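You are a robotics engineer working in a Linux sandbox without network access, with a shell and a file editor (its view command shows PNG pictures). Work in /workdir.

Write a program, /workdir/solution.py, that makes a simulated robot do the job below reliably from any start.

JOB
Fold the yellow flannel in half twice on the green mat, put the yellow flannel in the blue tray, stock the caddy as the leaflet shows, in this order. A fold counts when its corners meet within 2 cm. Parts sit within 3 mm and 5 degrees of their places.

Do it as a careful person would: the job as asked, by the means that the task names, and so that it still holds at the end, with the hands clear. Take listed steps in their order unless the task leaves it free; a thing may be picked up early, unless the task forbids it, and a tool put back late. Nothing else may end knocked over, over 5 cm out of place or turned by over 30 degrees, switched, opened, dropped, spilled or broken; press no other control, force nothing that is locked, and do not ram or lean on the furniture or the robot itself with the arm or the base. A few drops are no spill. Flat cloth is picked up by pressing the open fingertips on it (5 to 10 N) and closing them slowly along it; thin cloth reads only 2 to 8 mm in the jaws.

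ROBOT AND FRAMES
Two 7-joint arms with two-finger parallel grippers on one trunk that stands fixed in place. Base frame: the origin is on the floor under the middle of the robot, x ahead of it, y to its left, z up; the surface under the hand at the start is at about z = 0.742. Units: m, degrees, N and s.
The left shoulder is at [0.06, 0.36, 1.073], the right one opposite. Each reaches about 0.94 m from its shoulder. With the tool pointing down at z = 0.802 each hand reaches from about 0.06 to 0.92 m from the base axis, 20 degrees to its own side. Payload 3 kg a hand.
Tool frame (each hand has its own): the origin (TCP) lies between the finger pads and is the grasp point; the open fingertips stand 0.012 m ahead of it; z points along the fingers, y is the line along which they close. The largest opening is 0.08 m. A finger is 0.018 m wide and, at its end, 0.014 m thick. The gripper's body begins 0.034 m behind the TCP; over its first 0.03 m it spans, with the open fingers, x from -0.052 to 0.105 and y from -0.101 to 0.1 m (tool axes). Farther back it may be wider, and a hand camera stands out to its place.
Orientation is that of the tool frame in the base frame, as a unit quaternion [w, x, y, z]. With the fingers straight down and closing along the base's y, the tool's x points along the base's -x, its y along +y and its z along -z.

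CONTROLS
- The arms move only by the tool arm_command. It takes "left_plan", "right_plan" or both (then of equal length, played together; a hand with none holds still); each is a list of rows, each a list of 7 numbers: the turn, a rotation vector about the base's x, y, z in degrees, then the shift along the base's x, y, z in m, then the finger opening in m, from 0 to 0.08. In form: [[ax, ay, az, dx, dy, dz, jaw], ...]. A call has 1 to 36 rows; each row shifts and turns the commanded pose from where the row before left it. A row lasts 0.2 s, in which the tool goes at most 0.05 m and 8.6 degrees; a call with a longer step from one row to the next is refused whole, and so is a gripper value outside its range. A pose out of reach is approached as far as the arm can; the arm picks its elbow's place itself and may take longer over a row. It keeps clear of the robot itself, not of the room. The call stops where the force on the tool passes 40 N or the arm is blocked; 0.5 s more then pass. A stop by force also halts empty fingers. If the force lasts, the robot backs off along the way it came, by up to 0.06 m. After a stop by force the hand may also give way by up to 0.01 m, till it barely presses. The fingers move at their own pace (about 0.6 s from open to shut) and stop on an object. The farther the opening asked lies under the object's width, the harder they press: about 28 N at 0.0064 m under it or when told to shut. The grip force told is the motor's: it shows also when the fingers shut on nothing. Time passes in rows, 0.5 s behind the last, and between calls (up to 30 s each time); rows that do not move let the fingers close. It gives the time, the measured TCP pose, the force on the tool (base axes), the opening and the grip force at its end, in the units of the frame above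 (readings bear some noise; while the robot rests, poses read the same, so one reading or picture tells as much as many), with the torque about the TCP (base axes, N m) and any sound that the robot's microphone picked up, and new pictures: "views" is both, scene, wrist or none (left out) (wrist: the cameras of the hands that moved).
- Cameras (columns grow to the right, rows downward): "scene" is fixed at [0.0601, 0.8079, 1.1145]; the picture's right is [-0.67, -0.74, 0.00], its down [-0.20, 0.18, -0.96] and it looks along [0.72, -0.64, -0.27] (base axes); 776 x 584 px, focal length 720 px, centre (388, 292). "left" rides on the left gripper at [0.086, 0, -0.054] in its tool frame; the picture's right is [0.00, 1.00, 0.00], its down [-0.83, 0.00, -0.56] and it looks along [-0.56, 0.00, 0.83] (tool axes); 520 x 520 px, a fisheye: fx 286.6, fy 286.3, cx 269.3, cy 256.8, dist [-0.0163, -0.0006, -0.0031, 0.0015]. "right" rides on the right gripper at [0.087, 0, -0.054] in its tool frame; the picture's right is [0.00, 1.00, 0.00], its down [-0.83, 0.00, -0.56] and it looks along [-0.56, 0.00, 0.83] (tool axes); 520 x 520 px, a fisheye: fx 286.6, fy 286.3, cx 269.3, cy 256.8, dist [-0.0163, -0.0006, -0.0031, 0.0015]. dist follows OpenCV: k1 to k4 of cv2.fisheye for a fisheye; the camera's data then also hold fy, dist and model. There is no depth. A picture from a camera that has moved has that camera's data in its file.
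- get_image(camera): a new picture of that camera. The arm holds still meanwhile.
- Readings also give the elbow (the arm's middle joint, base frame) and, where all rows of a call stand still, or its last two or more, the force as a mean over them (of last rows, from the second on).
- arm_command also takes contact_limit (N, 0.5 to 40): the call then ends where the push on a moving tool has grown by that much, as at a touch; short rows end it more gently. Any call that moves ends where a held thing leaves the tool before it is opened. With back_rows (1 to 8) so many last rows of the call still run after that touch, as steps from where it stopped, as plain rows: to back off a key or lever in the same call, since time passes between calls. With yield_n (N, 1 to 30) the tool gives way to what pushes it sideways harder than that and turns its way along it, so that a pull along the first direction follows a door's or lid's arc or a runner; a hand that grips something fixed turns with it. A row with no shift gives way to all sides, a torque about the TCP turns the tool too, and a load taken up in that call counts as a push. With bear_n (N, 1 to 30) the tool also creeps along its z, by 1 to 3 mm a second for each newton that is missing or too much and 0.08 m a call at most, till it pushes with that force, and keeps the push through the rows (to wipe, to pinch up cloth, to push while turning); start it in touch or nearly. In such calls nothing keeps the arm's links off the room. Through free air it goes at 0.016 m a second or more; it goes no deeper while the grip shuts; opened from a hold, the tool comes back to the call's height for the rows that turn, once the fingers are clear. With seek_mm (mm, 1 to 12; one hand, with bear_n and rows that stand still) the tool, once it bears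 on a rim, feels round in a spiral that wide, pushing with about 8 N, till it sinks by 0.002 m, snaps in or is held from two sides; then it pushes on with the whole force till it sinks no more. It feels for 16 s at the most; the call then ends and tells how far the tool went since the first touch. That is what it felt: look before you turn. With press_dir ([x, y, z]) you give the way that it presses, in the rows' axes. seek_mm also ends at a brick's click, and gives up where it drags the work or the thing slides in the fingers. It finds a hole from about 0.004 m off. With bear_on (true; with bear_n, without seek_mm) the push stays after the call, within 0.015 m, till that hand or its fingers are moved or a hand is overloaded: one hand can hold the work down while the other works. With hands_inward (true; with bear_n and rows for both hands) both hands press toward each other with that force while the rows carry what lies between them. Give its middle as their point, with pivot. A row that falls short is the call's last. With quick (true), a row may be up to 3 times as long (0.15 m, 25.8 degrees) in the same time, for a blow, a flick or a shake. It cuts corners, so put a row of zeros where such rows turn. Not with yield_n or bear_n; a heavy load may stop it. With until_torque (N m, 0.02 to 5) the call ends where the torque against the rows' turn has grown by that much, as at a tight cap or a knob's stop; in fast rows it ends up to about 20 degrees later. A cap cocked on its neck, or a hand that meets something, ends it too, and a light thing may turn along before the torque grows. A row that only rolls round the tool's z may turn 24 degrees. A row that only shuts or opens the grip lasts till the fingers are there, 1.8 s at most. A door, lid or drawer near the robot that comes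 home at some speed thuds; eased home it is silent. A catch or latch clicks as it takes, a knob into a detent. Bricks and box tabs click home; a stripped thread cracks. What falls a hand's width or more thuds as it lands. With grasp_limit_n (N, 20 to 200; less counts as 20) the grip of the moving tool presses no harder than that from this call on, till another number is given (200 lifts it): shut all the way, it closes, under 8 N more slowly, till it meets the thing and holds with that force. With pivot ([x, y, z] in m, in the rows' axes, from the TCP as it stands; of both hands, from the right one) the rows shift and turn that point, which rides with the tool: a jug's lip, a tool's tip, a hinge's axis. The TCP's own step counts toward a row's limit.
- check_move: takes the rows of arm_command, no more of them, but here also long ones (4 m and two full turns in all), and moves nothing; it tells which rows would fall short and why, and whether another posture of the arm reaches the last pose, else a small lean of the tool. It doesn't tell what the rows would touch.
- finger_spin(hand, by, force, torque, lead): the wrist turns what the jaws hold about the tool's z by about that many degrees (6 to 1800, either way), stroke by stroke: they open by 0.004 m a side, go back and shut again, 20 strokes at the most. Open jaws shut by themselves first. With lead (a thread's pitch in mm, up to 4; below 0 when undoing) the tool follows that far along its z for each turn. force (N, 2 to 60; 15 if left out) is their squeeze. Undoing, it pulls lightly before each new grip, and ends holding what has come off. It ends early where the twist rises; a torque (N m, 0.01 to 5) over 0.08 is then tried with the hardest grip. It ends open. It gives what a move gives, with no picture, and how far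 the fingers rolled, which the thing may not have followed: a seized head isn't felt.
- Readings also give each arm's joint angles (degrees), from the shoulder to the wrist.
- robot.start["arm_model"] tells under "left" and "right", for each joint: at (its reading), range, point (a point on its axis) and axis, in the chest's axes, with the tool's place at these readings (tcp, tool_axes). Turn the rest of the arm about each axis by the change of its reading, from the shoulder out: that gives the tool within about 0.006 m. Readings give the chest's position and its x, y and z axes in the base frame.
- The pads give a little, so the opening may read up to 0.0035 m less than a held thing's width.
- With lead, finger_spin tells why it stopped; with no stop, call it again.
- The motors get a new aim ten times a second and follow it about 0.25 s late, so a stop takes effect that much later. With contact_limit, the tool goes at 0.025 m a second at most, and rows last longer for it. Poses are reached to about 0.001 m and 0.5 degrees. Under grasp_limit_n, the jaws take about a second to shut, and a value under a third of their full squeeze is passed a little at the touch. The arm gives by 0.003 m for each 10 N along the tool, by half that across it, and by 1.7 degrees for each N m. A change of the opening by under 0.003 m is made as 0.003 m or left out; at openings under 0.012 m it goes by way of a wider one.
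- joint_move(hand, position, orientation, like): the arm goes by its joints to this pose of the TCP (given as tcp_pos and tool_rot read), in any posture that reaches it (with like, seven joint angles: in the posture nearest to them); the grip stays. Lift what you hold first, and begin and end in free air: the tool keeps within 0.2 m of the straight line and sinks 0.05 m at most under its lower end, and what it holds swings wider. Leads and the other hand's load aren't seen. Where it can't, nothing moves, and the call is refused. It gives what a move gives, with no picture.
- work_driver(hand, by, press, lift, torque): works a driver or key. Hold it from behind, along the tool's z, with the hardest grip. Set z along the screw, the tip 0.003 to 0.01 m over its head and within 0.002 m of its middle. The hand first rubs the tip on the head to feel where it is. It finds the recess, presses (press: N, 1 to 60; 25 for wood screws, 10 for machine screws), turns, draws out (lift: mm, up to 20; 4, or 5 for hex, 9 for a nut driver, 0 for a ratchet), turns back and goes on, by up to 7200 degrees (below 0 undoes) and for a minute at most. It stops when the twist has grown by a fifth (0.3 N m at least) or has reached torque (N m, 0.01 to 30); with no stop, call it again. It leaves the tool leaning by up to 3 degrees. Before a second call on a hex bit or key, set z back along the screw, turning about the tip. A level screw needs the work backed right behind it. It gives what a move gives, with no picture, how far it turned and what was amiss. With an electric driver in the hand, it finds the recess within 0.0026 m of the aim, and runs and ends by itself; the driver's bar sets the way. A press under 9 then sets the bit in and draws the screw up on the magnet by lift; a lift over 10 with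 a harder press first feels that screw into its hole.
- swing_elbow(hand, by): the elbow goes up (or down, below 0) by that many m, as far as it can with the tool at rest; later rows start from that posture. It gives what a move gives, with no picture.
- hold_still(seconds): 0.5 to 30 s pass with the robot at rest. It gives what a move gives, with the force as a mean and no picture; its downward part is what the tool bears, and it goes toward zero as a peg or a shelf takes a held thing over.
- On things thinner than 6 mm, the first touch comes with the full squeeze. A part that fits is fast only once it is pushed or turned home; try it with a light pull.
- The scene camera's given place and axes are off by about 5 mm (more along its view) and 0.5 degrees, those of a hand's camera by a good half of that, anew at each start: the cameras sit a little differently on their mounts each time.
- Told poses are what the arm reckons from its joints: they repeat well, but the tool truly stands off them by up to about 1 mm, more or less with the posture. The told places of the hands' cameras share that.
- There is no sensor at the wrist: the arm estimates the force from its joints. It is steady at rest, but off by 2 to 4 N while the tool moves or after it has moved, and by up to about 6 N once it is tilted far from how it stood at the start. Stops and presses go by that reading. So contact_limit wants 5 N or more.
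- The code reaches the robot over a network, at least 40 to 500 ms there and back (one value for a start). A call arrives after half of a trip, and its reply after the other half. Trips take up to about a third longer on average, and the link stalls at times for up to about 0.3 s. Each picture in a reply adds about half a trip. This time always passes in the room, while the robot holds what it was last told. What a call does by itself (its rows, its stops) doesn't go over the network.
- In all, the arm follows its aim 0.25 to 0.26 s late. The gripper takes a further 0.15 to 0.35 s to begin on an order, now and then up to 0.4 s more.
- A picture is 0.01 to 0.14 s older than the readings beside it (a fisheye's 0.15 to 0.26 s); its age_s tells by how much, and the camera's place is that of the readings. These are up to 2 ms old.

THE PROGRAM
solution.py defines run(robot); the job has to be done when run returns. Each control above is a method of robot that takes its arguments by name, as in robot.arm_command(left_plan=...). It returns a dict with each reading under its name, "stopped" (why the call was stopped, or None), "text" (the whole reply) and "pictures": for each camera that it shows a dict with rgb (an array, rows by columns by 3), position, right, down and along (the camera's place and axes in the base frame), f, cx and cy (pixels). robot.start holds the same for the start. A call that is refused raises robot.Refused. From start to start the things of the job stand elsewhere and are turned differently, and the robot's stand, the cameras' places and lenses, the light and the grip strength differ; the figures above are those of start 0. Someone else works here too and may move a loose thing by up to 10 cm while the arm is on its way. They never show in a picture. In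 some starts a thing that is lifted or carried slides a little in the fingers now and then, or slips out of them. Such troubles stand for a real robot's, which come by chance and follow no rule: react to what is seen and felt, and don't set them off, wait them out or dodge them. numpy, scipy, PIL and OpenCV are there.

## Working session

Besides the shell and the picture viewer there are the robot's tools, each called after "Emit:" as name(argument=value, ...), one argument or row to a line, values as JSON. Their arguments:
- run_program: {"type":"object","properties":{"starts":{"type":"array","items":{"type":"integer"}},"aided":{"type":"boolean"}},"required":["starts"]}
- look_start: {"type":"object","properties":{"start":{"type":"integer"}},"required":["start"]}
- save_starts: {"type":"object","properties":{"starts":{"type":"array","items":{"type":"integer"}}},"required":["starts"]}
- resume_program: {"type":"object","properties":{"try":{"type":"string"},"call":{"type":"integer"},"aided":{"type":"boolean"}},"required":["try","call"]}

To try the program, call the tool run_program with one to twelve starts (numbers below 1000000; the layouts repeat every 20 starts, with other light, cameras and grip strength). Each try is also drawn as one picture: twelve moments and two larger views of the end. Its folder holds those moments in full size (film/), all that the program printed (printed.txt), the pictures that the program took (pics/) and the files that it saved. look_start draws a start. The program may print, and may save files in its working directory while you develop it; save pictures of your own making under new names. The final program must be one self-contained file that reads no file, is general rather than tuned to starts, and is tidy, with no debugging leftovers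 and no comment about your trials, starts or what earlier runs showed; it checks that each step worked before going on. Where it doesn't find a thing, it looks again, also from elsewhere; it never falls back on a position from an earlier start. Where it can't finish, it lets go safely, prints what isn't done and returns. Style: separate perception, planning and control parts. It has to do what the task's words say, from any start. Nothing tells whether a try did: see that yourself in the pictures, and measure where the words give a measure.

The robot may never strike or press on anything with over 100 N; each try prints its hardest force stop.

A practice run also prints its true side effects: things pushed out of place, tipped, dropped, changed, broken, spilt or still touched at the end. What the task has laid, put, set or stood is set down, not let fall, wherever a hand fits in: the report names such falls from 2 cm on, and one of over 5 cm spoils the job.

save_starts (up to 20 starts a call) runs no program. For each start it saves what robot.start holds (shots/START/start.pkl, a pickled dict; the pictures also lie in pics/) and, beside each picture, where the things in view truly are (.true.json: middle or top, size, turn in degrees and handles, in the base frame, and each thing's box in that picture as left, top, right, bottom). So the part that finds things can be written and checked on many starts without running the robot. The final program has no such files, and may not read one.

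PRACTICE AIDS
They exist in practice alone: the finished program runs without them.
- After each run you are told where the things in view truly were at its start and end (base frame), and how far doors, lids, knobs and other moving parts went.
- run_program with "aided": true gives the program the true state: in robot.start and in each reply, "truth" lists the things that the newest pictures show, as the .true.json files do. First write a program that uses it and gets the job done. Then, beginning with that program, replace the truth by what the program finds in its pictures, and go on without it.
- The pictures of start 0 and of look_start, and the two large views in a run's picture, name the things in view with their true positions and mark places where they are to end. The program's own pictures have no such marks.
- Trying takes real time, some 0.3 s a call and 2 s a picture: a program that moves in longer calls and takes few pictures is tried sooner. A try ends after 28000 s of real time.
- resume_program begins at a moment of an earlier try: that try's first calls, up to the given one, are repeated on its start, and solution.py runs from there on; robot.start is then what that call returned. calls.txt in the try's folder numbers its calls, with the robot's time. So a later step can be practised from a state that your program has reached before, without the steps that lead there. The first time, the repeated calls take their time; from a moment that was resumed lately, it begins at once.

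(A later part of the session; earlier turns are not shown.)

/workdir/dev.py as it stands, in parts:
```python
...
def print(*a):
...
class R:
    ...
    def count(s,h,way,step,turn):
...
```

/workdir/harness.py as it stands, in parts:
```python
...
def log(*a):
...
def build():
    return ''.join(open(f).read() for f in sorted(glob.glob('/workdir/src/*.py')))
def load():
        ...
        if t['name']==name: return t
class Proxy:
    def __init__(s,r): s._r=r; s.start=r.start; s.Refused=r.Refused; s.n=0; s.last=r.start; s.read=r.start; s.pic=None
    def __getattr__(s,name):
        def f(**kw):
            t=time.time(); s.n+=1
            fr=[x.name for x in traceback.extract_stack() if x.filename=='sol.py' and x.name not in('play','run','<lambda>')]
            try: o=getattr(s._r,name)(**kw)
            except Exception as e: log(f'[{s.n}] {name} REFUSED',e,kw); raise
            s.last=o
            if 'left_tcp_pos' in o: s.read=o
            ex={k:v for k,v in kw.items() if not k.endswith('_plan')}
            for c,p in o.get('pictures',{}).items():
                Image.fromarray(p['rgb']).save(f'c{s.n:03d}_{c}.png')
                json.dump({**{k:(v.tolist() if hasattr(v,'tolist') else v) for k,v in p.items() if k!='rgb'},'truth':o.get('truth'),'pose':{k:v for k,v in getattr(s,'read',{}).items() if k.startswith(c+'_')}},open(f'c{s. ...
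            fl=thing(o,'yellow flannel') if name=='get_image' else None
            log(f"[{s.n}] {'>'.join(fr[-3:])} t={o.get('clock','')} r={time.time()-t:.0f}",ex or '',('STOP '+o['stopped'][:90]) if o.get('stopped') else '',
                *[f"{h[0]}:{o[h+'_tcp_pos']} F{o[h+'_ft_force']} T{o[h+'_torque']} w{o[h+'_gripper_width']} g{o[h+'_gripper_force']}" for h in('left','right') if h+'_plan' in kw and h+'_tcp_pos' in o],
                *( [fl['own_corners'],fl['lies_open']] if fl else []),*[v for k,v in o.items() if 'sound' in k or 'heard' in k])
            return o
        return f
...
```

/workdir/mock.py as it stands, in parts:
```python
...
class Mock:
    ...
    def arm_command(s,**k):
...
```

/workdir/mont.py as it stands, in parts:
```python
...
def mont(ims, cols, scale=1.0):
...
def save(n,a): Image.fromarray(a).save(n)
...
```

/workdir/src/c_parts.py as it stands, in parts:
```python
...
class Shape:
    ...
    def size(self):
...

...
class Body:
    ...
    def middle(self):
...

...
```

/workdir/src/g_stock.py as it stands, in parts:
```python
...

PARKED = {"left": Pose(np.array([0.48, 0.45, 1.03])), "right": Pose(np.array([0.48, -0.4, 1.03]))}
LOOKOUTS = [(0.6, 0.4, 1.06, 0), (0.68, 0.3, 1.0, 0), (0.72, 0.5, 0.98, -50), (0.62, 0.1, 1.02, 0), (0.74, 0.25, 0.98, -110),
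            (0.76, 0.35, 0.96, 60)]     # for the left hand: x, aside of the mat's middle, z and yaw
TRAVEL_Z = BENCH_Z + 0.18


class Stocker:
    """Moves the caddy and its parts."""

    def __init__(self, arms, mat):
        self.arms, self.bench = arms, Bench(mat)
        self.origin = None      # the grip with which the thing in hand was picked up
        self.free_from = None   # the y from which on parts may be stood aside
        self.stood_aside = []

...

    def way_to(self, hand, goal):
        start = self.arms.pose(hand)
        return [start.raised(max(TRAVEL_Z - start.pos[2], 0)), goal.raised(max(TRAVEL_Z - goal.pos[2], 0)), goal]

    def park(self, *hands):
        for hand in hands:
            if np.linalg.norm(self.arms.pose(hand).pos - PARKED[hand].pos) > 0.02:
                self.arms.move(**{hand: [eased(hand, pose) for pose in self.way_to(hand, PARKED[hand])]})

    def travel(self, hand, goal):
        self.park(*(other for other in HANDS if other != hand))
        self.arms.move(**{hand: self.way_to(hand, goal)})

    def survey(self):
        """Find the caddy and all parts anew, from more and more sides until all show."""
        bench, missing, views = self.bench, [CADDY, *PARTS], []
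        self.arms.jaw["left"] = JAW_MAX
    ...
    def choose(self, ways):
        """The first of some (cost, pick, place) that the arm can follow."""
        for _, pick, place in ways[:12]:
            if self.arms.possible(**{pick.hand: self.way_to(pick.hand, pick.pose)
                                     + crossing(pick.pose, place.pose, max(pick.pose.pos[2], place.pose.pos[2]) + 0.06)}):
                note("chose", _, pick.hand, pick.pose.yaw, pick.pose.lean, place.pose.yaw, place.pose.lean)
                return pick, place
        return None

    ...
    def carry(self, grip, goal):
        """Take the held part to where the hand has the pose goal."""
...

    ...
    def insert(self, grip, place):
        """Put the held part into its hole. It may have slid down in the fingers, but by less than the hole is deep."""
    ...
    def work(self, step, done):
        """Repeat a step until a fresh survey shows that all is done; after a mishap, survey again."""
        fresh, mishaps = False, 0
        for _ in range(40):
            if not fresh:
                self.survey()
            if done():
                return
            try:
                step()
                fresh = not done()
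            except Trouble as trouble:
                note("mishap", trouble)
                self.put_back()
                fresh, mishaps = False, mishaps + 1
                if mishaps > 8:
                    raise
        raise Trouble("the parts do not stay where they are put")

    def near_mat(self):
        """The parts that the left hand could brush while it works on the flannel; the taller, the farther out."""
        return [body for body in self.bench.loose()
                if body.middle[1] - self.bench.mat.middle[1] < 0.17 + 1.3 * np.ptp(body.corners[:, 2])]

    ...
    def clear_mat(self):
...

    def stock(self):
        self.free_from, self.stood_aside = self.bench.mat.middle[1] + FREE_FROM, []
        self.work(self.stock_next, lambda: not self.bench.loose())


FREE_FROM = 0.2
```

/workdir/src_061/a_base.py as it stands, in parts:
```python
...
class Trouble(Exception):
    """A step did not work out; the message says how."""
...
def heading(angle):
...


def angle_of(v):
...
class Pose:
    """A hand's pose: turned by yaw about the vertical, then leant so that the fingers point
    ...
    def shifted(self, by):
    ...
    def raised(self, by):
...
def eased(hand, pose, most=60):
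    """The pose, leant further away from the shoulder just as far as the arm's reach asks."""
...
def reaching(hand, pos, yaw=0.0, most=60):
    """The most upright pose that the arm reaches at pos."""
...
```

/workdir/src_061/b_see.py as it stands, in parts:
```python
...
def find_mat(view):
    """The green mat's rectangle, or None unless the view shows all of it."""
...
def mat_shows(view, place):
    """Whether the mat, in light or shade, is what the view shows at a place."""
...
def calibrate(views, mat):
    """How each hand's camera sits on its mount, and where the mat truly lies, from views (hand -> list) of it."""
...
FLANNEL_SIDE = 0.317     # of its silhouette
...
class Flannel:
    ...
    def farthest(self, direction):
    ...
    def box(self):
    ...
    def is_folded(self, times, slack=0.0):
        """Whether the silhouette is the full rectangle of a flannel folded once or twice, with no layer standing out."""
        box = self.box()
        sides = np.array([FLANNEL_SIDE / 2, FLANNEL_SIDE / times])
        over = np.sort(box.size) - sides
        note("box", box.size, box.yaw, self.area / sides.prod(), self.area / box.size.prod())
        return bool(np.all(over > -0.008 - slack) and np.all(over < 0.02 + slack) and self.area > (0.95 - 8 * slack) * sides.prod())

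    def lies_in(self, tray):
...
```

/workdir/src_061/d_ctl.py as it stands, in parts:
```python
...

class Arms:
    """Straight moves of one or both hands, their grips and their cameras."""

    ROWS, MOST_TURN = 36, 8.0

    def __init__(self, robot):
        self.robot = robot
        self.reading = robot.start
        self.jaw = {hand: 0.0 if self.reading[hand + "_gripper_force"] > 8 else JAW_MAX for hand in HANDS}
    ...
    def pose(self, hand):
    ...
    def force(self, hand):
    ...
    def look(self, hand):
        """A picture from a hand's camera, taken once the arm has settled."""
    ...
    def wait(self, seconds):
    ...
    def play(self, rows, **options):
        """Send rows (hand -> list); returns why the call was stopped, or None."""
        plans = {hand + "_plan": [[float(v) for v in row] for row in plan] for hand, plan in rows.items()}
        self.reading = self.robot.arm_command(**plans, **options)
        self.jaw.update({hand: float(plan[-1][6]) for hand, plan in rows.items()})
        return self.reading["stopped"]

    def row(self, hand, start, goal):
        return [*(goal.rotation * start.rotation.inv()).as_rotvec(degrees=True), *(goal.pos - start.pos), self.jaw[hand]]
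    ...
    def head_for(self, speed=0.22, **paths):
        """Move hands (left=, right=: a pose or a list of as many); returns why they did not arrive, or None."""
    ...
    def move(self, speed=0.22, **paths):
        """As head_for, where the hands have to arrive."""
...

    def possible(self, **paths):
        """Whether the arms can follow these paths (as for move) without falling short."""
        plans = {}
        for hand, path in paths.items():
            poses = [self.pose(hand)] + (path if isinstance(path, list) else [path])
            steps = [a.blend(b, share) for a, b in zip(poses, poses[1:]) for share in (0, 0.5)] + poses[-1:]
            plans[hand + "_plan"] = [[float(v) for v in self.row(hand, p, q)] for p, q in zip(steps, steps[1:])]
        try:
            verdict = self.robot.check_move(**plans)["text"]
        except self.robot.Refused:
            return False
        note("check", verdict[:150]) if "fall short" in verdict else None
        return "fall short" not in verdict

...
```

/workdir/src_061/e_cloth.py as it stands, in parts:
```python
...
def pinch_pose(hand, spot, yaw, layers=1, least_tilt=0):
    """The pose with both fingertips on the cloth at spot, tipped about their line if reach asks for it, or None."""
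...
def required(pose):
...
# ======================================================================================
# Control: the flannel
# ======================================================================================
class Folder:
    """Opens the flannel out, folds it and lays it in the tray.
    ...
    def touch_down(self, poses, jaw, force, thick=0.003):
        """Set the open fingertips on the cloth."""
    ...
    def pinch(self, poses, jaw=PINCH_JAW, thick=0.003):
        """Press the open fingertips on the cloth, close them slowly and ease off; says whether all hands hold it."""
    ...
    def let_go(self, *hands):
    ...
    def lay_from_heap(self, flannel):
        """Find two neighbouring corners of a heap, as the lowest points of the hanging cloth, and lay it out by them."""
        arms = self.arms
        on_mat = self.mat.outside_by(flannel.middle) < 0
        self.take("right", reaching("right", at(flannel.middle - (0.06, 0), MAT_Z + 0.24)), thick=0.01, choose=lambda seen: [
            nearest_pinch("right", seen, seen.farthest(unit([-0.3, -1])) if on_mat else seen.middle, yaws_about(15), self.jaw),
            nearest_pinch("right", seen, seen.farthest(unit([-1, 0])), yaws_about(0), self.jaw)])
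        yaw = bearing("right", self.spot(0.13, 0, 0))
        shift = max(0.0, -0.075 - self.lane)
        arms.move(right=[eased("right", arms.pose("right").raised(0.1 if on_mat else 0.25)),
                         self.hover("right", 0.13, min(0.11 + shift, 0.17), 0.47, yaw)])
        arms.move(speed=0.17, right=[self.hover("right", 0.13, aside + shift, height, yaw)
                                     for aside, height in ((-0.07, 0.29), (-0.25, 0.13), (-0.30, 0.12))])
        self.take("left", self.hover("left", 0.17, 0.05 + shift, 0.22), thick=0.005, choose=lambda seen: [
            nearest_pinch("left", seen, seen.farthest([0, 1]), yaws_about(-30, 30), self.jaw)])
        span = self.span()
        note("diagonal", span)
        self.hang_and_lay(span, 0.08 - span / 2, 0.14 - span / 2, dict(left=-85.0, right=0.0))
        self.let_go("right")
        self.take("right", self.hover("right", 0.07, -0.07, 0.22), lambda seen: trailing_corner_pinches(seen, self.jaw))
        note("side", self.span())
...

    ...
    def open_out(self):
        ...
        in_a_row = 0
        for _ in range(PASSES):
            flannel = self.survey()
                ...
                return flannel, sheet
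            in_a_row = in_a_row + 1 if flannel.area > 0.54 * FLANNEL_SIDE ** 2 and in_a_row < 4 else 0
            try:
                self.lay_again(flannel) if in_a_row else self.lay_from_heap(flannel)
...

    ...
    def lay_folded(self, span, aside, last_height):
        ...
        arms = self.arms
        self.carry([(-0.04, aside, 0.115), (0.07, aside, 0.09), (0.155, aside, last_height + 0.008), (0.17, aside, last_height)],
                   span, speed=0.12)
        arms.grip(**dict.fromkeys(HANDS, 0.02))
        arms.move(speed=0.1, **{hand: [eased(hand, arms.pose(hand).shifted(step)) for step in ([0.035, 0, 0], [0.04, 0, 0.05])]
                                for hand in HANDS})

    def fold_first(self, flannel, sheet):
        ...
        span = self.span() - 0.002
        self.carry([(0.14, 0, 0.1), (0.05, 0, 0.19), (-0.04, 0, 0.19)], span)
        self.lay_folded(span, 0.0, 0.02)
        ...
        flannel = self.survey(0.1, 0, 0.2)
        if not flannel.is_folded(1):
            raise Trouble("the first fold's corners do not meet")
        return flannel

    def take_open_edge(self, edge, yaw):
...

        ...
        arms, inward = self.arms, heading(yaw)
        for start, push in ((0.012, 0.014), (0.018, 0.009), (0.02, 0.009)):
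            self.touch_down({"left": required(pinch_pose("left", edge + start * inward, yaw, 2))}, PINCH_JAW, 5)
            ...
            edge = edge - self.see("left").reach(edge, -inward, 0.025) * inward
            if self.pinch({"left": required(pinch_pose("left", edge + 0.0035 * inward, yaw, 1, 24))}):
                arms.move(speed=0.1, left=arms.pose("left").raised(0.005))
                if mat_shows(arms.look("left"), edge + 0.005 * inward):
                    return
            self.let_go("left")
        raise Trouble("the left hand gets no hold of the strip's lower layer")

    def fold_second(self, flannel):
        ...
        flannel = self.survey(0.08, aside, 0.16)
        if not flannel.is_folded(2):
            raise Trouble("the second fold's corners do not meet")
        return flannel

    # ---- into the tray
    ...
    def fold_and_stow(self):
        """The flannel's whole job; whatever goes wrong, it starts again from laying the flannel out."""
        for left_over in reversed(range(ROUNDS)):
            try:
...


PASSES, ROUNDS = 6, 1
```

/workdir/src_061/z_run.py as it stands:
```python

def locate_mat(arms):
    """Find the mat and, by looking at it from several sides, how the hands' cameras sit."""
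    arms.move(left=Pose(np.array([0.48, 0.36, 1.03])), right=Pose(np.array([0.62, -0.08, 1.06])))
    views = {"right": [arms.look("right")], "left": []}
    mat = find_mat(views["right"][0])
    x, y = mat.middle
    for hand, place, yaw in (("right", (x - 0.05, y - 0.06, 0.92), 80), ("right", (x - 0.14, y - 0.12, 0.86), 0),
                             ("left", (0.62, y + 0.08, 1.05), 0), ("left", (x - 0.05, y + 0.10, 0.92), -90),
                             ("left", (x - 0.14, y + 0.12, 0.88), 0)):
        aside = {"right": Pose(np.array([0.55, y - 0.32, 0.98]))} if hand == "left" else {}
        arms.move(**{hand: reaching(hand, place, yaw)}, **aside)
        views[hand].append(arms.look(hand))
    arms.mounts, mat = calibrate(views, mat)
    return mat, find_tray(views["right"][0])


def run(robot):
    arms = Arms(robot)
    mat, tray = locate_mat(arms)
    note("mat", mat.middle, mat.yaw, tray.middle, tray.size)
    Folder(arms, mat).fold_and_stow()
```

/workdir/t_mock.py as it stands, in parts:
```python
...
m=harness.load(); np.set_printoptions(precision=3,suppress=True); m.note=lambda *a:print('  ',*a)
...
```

View /workdir/v/a.png

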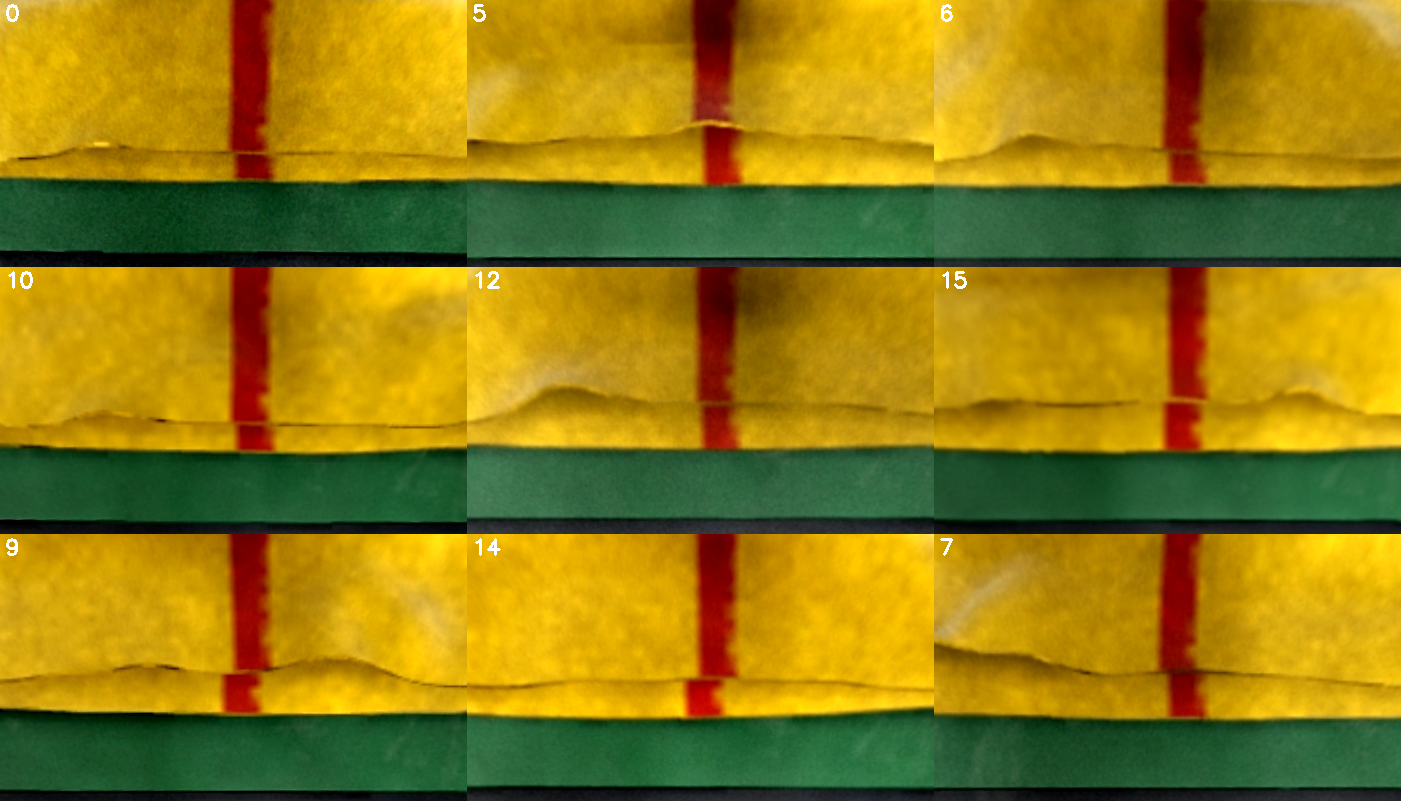

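```bash
cd /workdir; python3 sm.py 057 '^(open|diagonal|side|pair|trouble|pinch|redo|\[)' | sed 's/diagonal/d/g; s/side/s/g; s/open/O/g' | cut -c1-520; cat > t_top.py <<'E'
import sys,glob,cv2,numpy as np
from mont import mont,save
ims=[]
for a in sys.argv[2:]:
    r,s,*rg=a.split(':'); d=f'runs/{r}_start{s}'; lo,hi=map(int,rg) if rg else (0,9999)
    for f in sorted(glob.glob(d+'/top*.png'),key=lambda f:int(f.split('top')[-1][:-4])):
        n=int(f.split('top')[-1][:-4])
        if lo<=n<=hi: i=cv2.resize(cv2.imread(f)[...,::-1],None,fx=0.47,fy=0.47,interpolation=cv2.INTER_AREA).copy(); cv2.putText(i,f'{s}:{n}',(3,14),0,0.5,(255,255,255),1); ims.append(i)
save('v/a.png',mont(ims,int(sys.argv[1])))
E
python3 t_top.py 5 057:17
```

```text
start0 | O 0.215 | d 0.274 | s 0.238 | O 0.779 | pair True 0.264 | O 0.893
start10 | O 0.288 | d 0.298 | trouble the arms find no way | O 0.294 | d 0.322 | s 0.231 | O 0.726 | pair True 0.249 | O 0.922
start12 | O 0.228 | d 0.324 | s 0.238 | O 0.719 | pair True 0.260 | O 0.885 | pinch False
start14 | O 0.235 | d 0.276 | s 0.178 | O 0.331 | d 0.261 | s 0.267 | O 0.353 | d 0.288 | s 0.192 | O 0.64 | pair False 0.233 | O 0.882 | pair True 0.272 | O 0.881
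start15 | O 0.242 | d 0.264 | trouble the arms find no way | O 0.424 | d 0.308 | s 0.239 | O 0.620 | pair True 0.216 | O 0.824 | pair True 0.279 | O 0.897 | redo the second fold's corners do not meet
start17 | O 0.231 | d 0.262 | s 0.214 | O 0.324 | d 0.260 | s 0.211 | O 0.465 | d 0.292 | s 0.283 | O 0.414 | d 0.276 | s 0.235 | O 0.504 | d 0.328 | s 0.196 | O 0.359 | pinch False | d 0.306 | s 0.220 | redo the flannel does not come O
start18 | O 0.254 | d 0.288 | s 0.209 | O 0.460 | d 0.279 | s 0.108 | O 0.353 | d 0.285 | s 0.237 | O 0.667 | pair True 0.245 | O 0.870 | pair False 0.274 | O 0.883 | redo the left hand fell short of [0.754 0.128 0.826]
start2 | O 0.234 | d 0.271 | s 0.227 | O 0.610 | pinch False | trouble a pinch came up empty | O 0.612 | pair True 0.178 | [79 carry>move>head_for STOP stopped in row 5 (right hand): the held thi] | trouble stopped in row 5 (right hand): the held thing left the tool; t | O 0.257 | d 0.245 | s 0.192 | O 0.461 | d 0.291 | s 0.156 | O 0.844 | pair True 0.271 | redo the flannel does not come O
start5 | O 0.258 | pinch False | [51 lay_from_heap>take>pinch STOP stopped in row 7 (left hand): the held thin] | pinch False | d 0.322 | s 0.209 | O 0.782 | pair True 0.267 | O 0.898 | [143 fold_and_stow>lay_in_tray>squeeze_corner STOP stopped in row 3 (right hand): the force on]
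start6 | O 0.238 | d 0.257 | s 0.217 | O 0.625 | pair True 0.184 | O 0.880 | [122 fold_and_stow>lay_in_tray>squeeze_corner STOP stopped in row 6 (right hand): the force on]
start7 | O 0.264 | d 0.305 | s 0.228 | O 0.469 | d 0.335 | s 0.207 | O 0.735 | pair True 0.262 | O 0.858
start9 | O 0.254 | d 0.272 | s 0.281 | O 0.352 | d 0.290 | [93 lay_from_heap>take>pinch STOP stopped in row 7 (right hand): the held thi] | pinch False | s 0.200 | O 0.636 | pair True 0.258 | O 0.844 | pair True 0.274 | O 0.879 | pinch False | redo the second fold's corners do not meet
```

View /workdir/v/a.png

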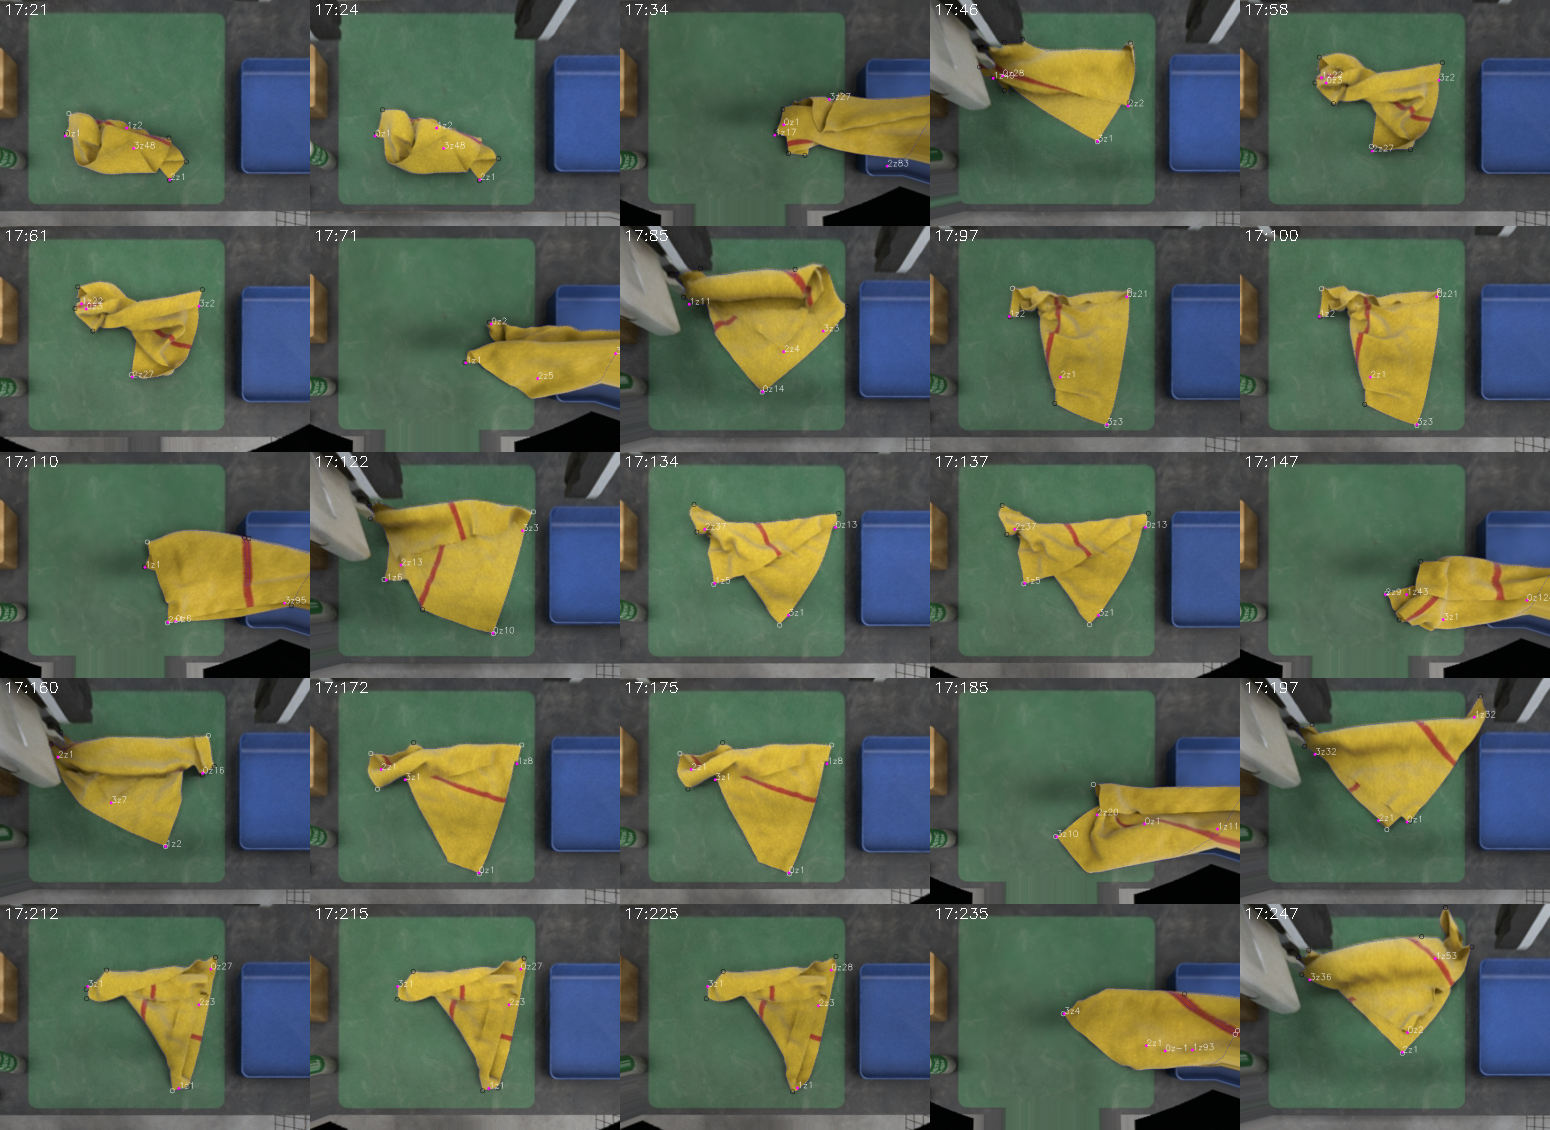

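```bash
cd /workdir/src; python3 - <<'E'
import os
s=open('e_cloth.py').read(); bar='# '+'='*86+'\n'
i=s.index(bar+'# Control: the flannel')
open('d_cloth.py','w').write(s[:i]); open('g_fold.py','w').write(s[i:s.index('\n\nPASSES, ROUNDS')]+'\n\n'); os.remove('e_cloth.py')
os.rename('f_caddy.py','e_caddy.py'); os.rename('d_ctl.py','f_arms.py'); os.rename('g_stock.py','h_stock.py')
def edit(p,pairs):
    s=open(p).read()
    for a,b in pairs:
        assert s.count(a)==1,a
        s=s.replace(a,b)
    open(p,'w').write(s)
edit('h_stock.py',[('\n\nFREE_FROM = 0.2\n','\n'),('self.bench.mat.middle[1] + FREE_FROM','self.bench.mat.middle[1]')])
edit('f_arms.py',[('''        self.reading = self.robot.arm_command(**plans, **options)
''','''        try:
            self.reading = self.robot.arm_command(**plans, **options)
        except self.robot.Refused as refusal:
            raise Trouble(f"a move was refused: {refusal}") from refusal
''')])
edit('b_see.py',[('''        return bool(np.all(over > -0.008 - slack) and np.all(over < 0.02 + slack) and self.area > (0.95 - 8 * slack) * sides.prod())
''','''        return bool(np.all(over > -0.008 - slack) and np.all(over < 0.018 + slack) and self.area > (0.95 - 8 * slack) * sides.prod()
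                    and self.area > (0.875 + 0.025 * times - 2 * slack) * box.size.prod())
''')])
edit('g_fold.py',[
('''    def __init__(self, arms, mat):
''','''    PASSES, ROUNDS = 16, 6      # how often it tries to lay the flannel open, and to fold it
    HANG = -0.065               # ahead of the mat, where hanging halves are clear of the bench

    def __init__(self, arms, mat):
'''),
('range(PASSES)','range(self.PASSES)'),('range(ROUNDS)','range(self.ROUNDS)'),
('''            in_a_row = in_a_row + 1 if flannel.area > 0.54 * FLANNEL_SIDE ** 2 and in_a_row < 4 else 0
''','''            half_open = flannel.area > 0.54 * FLANNEL_SIDE ** 2 or flannel.is_folded(1, slack=0.015)
            in_a_row = in_a_row + 1 if half_open and in_a_row < 4 else 0
'''),
('''        self.carry([(-0.04, aside, 0.115), (0.07, aside, 0.09), (0.155, aside, last_height + 0.008), (0.17, aside, last_height)],
                   span, speed=0.12)
''','''        self.carry([(self.HANG, aside, 0.19)], span)
        arms.wait(1.0)
        self.carry([(self.HANG, aside, 0.115), (0.07, aside, 0.09), (0.155, aside, last_height + 0.008), (0.17, aside, last_height)],
                   span, speed=0.12)
'''),
('''        arms.move(speed=0.1, **{hand: [eased(hand, arms.pose(hand).shifted(step)) for step in ([0.035, 0, 0], [0.04, 0, 0.05])]
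                                for hand in HANDS})
''','''        arms.head_for(speed=0.1, **{hand: [eased(hand, arms.pose(hand).shifted(step)) for step in ([0.035, 0, 0], [0.04, 0, 0.05])]
                                    for hand in HANDS})
'''),
('self.carry([(0.14, 0, 0.1), (0.05, 0, 0.19), (-0.04, 0, 0.19)], span)','self.carry([(0.14, 0, 0.1), (0.05, 0, 0.19)], span)'),
('((0.012, 0.014), (0.018, 0.009), (0.02, 0.009))','((0.012, 0.0125), (0.018, 0.006))'),
('''            if self.pinch({"left": required(pinch_pose("left", edge + 0.0035 * inward, yaw, 1, 24))}):
                arms.move(speed=0.1, left=arms.pose("left").raised(0.005))
                if mat_shows(arms.look("left"), edge + 0.005 * inward):
                    return
            self.let_go("left")
''','''            if not self.pinch({"left": required(pinch_pose("left", edge + 0.004 * inward, yaw, 1, 24))}):
                break
            arms.move(speed=0.1, left=arms.pose("left").raised(0.005))
            if mat_shows(arms.look("left"), edge + 0.005 * inward):
                return
            self.let_go("left")
'''),
('''        if not flannel.is_folded(2):
            raise Trouble("the second fold's corners do not meet")
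        return flannel
''','''        if not (flannel.is_folded(2) and self.feels_even(flannel)):
            raise Trouble("the second fold's corners do not meet")

    def feels_even(self, flannel):
        """Whether the folded flannel is as thick at its open corner as in its middle; it is not where a corner is tucked under."""
        arms, outward = self.arms, heading(flannel.box().yaw + 135)
        heights = []
        for inset in (0.031, 0.09, 0.014):
            self.touch_down({"right": required(pinch_pose("right", flannel.farthest(outward) - inset * outward, angle_of(-outward), 4))}, 0.0, 4)
            heights.append(arms.pose("right").pos[2])
            note("thick", inset, round(1000 * (heights[-1] - 0.754), 1), arms.force("right")[2])
        return True
'''),
('''        if not flannel.is_folded(1):
            raise''','''        if not flannel.is_folded(1):
            raise'''),
])
open('z_run.py','w').write('''
'''+bar+'''# The job
'''+bar+'''
def locate_mat(arms):
    """Find the mat and, by looking at it from several sides, how the hands' cameras sit."""
    for y, z in ((-0.08, 1.06), (-0.25, 1.1), (0.05, 1.1), (-0.12, 1.18)):
        arms.move(left=Pose(np.array([0.48, 0.44 + y, 1.03])), right=Pose(np.array([0.62, y, z])))
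        views = {"right": [arms.look("right")], "left": []}
        mat = find_mat(views["right"][0])
        if mat is not None:
            break
    else:
        raise Trouble("the mat is nowhere to be seen")
    x, y = mat.middle
    for hand, place, yaw in (("right", (x - 0.05, y - 0.06, 0.92), 80), ("right", (x - 0.14, y - 0.12, 0.86), 0),
                             ("left", (0.62, y + 0.08, 1.05), 0), ("left", (x - 0.05, y + 0.10, 0.92), -90),
                             ("left", (x - 0.14, y + 0.12, 0.88), 0)):
        aside = {"right": Pose(np.array([0.55, y - 0.32, 0.98]))} if hand == "left" else {}
        arms.head_for(**{hand: reaching(hand, place, yaw)}, **aside)
        views[hand].append(arms.look(hand))
    arms.mounts, mat = calibrate(views, mat)
    return mat


def run(robot):
    """Do the job's steps in their order; a step that gives up has let go of what it held."""
    arms = Arms(robot)
    to_do = ["folding the flannel twice and laying it in the tray", "stocking the caddy"]
    try:
        mat = locate_mat(arms)
        stocker = Stocker(arms, mat)
        stocker.clear_mat()
        Folder(arms, mat).fold_and_stow()
        to_do.pop(0)
        stocker.stock()
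        to_do.pop(0)
    except Trouble as trouble:
        print(f"Giving up, as {trouble}.")
    for hand in HANDS:
        arms.park(hand)
    print("Not done: " + "; ".join(to_do) + "." if to_do else "The flannel lies folded in the tray and the caddy is stocked.")
''')
E
python3 - <<'E'
def edit(p,pairs):
    s=open(p).read()
    for a,b in pairs:
        assert s.count(a)==1,a
        s=s.replace(a,b)
    open(p,'w').write(s)
edit('/workdir/src/h_stock.py',[
('''PARKED = {"left": Pose(np.array([0.48, 0.45, 1.03])), "right": Pose(np.array([0.48, -0.4, 1.03]))}
''',''),('TRAVEL_Z = BENCH_Z + 0.18\n',''),
('''    def way_to(self, hand, goal):
        start = self.arms.pose(hand)
        return [start.raised(max(TRAVEL_Z - start.pos[2], 0)), goal.raised(max(TRAVEL_Z - goal.pos[2], 0)), goal]

    def park(self, *hands):
        for hand in hands:
            if np.linalg.norm(self.arms.pose(hand).pos - PARKED[hand].pos) > 0.02:
                self.arms.move(**{hand: [eased(hand, pose) for pose in self.way_to(hand, PARKED[hand])]})

    def travel(self, hand, goal):
        self.park(*(other for other in HANDS if other != hand))
        self.arms.move(**{hand: self.way_to(hand, goal)})
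''','''    def travel(self, hand, goal):
        """Take an empty hand somewhere, once the other is out of its way."""
        hindrance = self.arms.park("left" if hand == "right" else "right")
        if hindrance:
            raise Trouble(hindrance)
        self.arms.move(**{hand: self.arms.way_to(hand, goal)})
'''),
('self.way_to(pick.hand, pick.pose)','self.arms.way_to(pick.hand, pick.pose)'),
('''            if not fresh:
                self.survey()
            if done():
                return
            try:
                step()
''','''            try:
                if not fresh:
                    self.survey()
                if done():
                    return
                step()
''')])
edit('/workdir/src/f_arms.py',[
('class Arms:','''PARKED = {"left": Pose(np.array([0.48, 0.45, 1.03])), "right": Pose(np.array([0.48, -0.4, 1.03]))}
TRAVEL_Z = BENCH_Z + 0.18


class Arms:'''),
('''    def possible(self, **paths):''','''    def way_to(self, hand, goal):
        """A path that stays above all that stands on the bench."""
        start = self.pose(hand)
        return [start.raised(max(TRAVEL_Z - start.pos[2], 0)), goal.raised(max(TRAVEL_Z - goal.pos[2], 0)), goal]

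    def park(self, hand):
        """Take a hand up and out to its side; returns why it did not arrive, or None."""
        if np.linalg.norm(self.pose(hand).pos - PARKED[hand].pos) < 0.02:
            return None
        return self.head_for(**{hand: [eased(hand, pose) for pose in self.way_to(hand, PARKED[hand])]})

    def possible(self, **paths):''')])
edit('/workdir/harness.py',[("""w{o[h+'_gripper_width']} g{o[h+'_gripper_force']}" for""","""w{o[h+'_gripper_width']} g{o[h+'_gripper_force']} r{roll(o[h+'_tool_rot'])}" for"""),
('class Proxy:','''def roll(q):
    w,x,y,z=np.array(q)/np.linalg.norm(q); return round(float(np.degrees(2*(y*z+w*x))),2)
class Proxy:''')])
E
cd /workdir; cat > build.py <<'E'
"""Make the self-contained program out of src/."""
import glob,re,sys,ast
parts=[open(f).read().strip('\n') for f in sorted(glob.glob('/workdir/src/*.py'))]
text='\n\n\n'.join(parts)+'\n'
text=''.join(l for l in text.splitlines(True) if not l.lstrip().startswith('note('))
ast.parse(text); assert 'note(' not in re.sub(r'note_\w+\(','',text)
open(sys.argv[1] if len(sys.argv)>1 else '/workdir/solution.py','w').write(text); print(len(text.splitlines()),'lines')
E
python3 build.py v/built.py; python3 -m pyflakes v/built.py 2>&1 | head; cat mock.py | head -60; cat t_mock.py
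```

```text
2127 lines
python3.13: No module named pyflakes
"""A kinematic stand-in for the robot, to catch coding errors: pictures come from a list of files."""
import pickle,numpy as np
from scipy.spatial.transform import Rotation as R
from cam import loadpic
class Mock:
    class Refused(Exception): pass
    def __init__(s,m,pics,start=16):
        s.m=m; s.start=pickle.load(open(f'/workdir/shots/{start}/start.pkl','rb')); s.r=dict(s.start); s.pics=list(pics); s.t=0; s.worst=0
        s.yaw={h:0.0 for h in m.HANDS}
    def hold_still(s,seconds): s.t+=seconds; return dict(s.r)
    def check_move(s,**k): return {'text':'every row is in reach'}
    def get_image(s,camera):
        p=s.pics.pop(0) if len(s.pics)>1 else s.pics[0]; return {'pictures':{camera:loadpic(p)}}
    def arm_command(s,**k):
        m=s.m
        for h in m.HANDS:
            rows=k.get(h+'_plan')
            if rows is None: continue
            assert 1<=len(rows)<=36
            for r in rows:
                assert np.linalg.norm(r[:3])<=8.6 and np.linalg.norm(r[3:6])<=0.05 and 0<=r[6]<=0.08,r
                w,x,y,z=s.r[h+'_tool_rot']; q=R.from_rotvec(r[:3],degrees=True)*R.from_quat([x,y,z,w]); x,y,z,w=q.as_quat()
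                s.r[h+'_tool_rot']=[w,x,y,z]; s.r[h+'_tcp_pos']=np.array(s.r[h+'_tcp_pos'])+r[3:6]; s.r[h+'_gripper_width']=max(r[6],0.003)
                P=m.Pose.from_rotation(s.r[h+'_tcp_pos'],q,s.yaw[h]); s.yaw[h]=P.yaw
                j=list(s.r[h+'_joint angles']); j[6]=(P.yaw-m.bearing(h,P.pos))*(1 if h=='left' else -1); s.r[h+'_joint angles']=j
                st=m.stretch(h,P); rel=P.yaw-m.bearing(h,P.pos)
                if st>0.712 or not(-209<rel*(1 if h=='left' else -1)<119): print('  LIMIT',h,P.pos.round(3),round(P.yaw),P.lean.round(),round(st,3))
            n=len(rows)
        s.t+=0.2*n+0.7; s.r['stopped']=None; return dict(s.r)
import harness,numpy as np,mock,dataclasses,glob
m=harness.load(); np.set_printoptions(precision=3,suppress=True); m.note=lambda *a:print('  ',*a)
r='runs/049_start16/'; q='runs/056_start16/'
pics=sorted(glob.glob(r+'c0[2-7]*.png')); print([p[-14:] for p in pics])
R=mock.Mock(m,pics[:])
A,F=harness.resumed(m,R,'049_start16')
s=F.open_out()
R.pics=[q+'c003_right.png']; fl=F.fold_first(*s)
R.pics=[q+'c010_left.png',q+'c017_left.png',q+'c036_right.png']; F.fold_second(fl)
R.pics=[r+'c003_right.png',q+'c036_right.png',q+'c059_right.png']; F.lay_in_tray(); print(R.t)
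for x,y in ((0.758,-0.22),(0.808,-0.12),(0.808,-0.02),(0.758,0.08),(0.758,-0.12)):
    G=m.Folder(A,m.Rectangle(np.array([x,y]),m.MAT_SIZE,0)); print(x,y,'lane',round(G.lane-y,3),'far',round(G.far,3),G.hover('left',G.far,0.135,0.055).lean,G.hover('right',G.far,-0.25,0.055).lean,
      [np.hypot(*p.lean).round() for p in m.way_into_tray(m.Rectangle(np.array([x-0.03,y-0.34]),np.array([.225,.225]),0),np.array([x-0.02,y-0.05]))])
```

```bash
cd /workdir; python3 - <<'E'
def edit(p,pairs):
    s=open(p).read()
    for a,b in pairs:
        assert s.count(a)==1,a
        s=s.replace(a,b)
    open(p,'w').write(s)
edit('/workdir/src/g_fold.py',[('''arms.force("right")[2])
        return True
''','''arms.force("right")[2])
            arms.move(speed=0.1, right=arms.pose("right").raised(0.02))
        arms.jaw["right"] = JAW_MAX
        return True
''')])
E
sed -i "s#q+'c036_right.png'\]; F.fold_second#q+'c036_right.png']; F.fold_second#" t_mock.py; python3 t_mock.py 2>&1 | tail -32 | cut -c1-200
cat > solution.py <<'E'
import sys; sys.path.insert(0,'/workdir')
import harness
def run(robot): harness.run(robot,harness.whole(minutes=52,again=(141,144)))
E
cat >> harness.py <<'E'

def whole(minutes,again=()):
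    """The whole job; the flannel is given up after so many real minutes. At the starts in again it is once taken out of the tray."""
    def f(m,p):
        import os
        t0=time.time(); start=int(os.getcwd().split('start')[-1]) if 'start' in os.getcwd() else -1
        heap,fold,tray,stock=m.Folder.lay_from_heap,m.Folder.fold_and_stow,m.Folder.lay_in_tray,m.Stocker.stock; once=[start in again]
        def heap2(s,*a):
            if time.time()-t0>60*minutes: raise TimeoutError
            return heap(s,*a)
        def fold2(s):
            try: fold(s); log('STAGE cloth done',round((time.time()-t0)/60))
            except TimeoutError: log('STAGE cloth TIMEOUT')
        def tray2(s):
            tray(s)
            if once[0]: once[0]=False; raise m.Trouble('forced')
        def stock2(s): stock(s); log('STAGE caddy done',round((time.time()-t0)/60))
        m.Folder.lay_from_heap,m.Folder.fold_and_stow,m.Folder.lay_in_tray,m.Stocker.stock=heap2,fold2,tray2,stock2
        m.run(p)
    return f
E
```

```text
['c021_right.png', 'c024_right.png', '/c033_left.png', 'c044_right.png', 'c055_right.png', 'c067_right.png', 'c078_right.png']
   open 0.21057031117833788
   box [0.15  0.237] -8.135826110839844 0.42114062235667576 0.5960756710783497
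   diagonal 0.3327914294935491
   side 0.23064419539885647
   sheet 0.31602778242622814 -2.2905463773788597 -0.036794186 0.019624233 [ 0.554 -0.   ] [ 0.541 -0.316]
   open 0.8203783498691398
   pair True 0.266935895755399
   sheet 0.3197920313441259 -0.688134027876842 -0.003938675 0.0047210455 [0.544 0.009] [ 0.54 -0.31]
   open 0.9110051846470757
   STAGE first
   box [0.166 0.322] -0.38704681396484375 1.0220223108997004 0.9592290813628873
   mat shows -0.26257795
   STAGE second
   box [0.172 0.166] 0.7918304800987244 1.0844171998925254 0.9536066328679978
   thick 0.031 11.0 0.0
   thick 0.09 11.0 0.0
   thick 0.014 11.0 0.0
   STAGE tray
   box [0.169 0.168] -9.063591003417969 1.0819890734309225 0.9575059354810189
   inside -0.02115042169020666
201.40000000000003
0.758 -0.22 lane 0.006 far 0.235 [ 18.842 -11.356] [0. 0.] [np.float64(0.0), np.float64(0.0), np.float64(0.0), np.float64(0.0), np.float64(0.0), np.float64(0.0), np.float64(0.0), np.float64(0.0)]
0.808 -0.12 lane 0.003 far 0.235 [20.136 -8.861] [0. 0.] [np.float64(0.0), np.float64(0.0), np.float64(0.0), np.float64(0.0), np.float64(0.0), np.float64(0.0), np.float64(4.0), np.float64(2.0)]
0.808 -0.02 lane -0.035 far 0.26 [20.772 -7.247] [5.986 0.41 ] [np.float64(0.0), np.float64(0.0), np.float64(0.0), np.float64(0.0), np.float64(0.0), np.float64(0.0), np.float64(0.0), np.float64(0.0)]
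0.758 0.08 lane -0.035 far 0.265 [0. 0.] [0. 0.] [np.float64(0.0), np.float64(0.0), np.float64(0.0), np.float64(0.0), np.float64(0.0), np.float64(0.0), np.float64(0.0), np.float64(0.0)]
0.758 -0.12 lane -0.035 far 0.265 [17.879 -8.963] [0. 0.] [np.float64(0.0), np.float64(0.0), np.float64(0.0), np.float64(0.0), np.float64(0.0), np.float64(0.0), np.float64(0.0), np.float64(0.0)]
```

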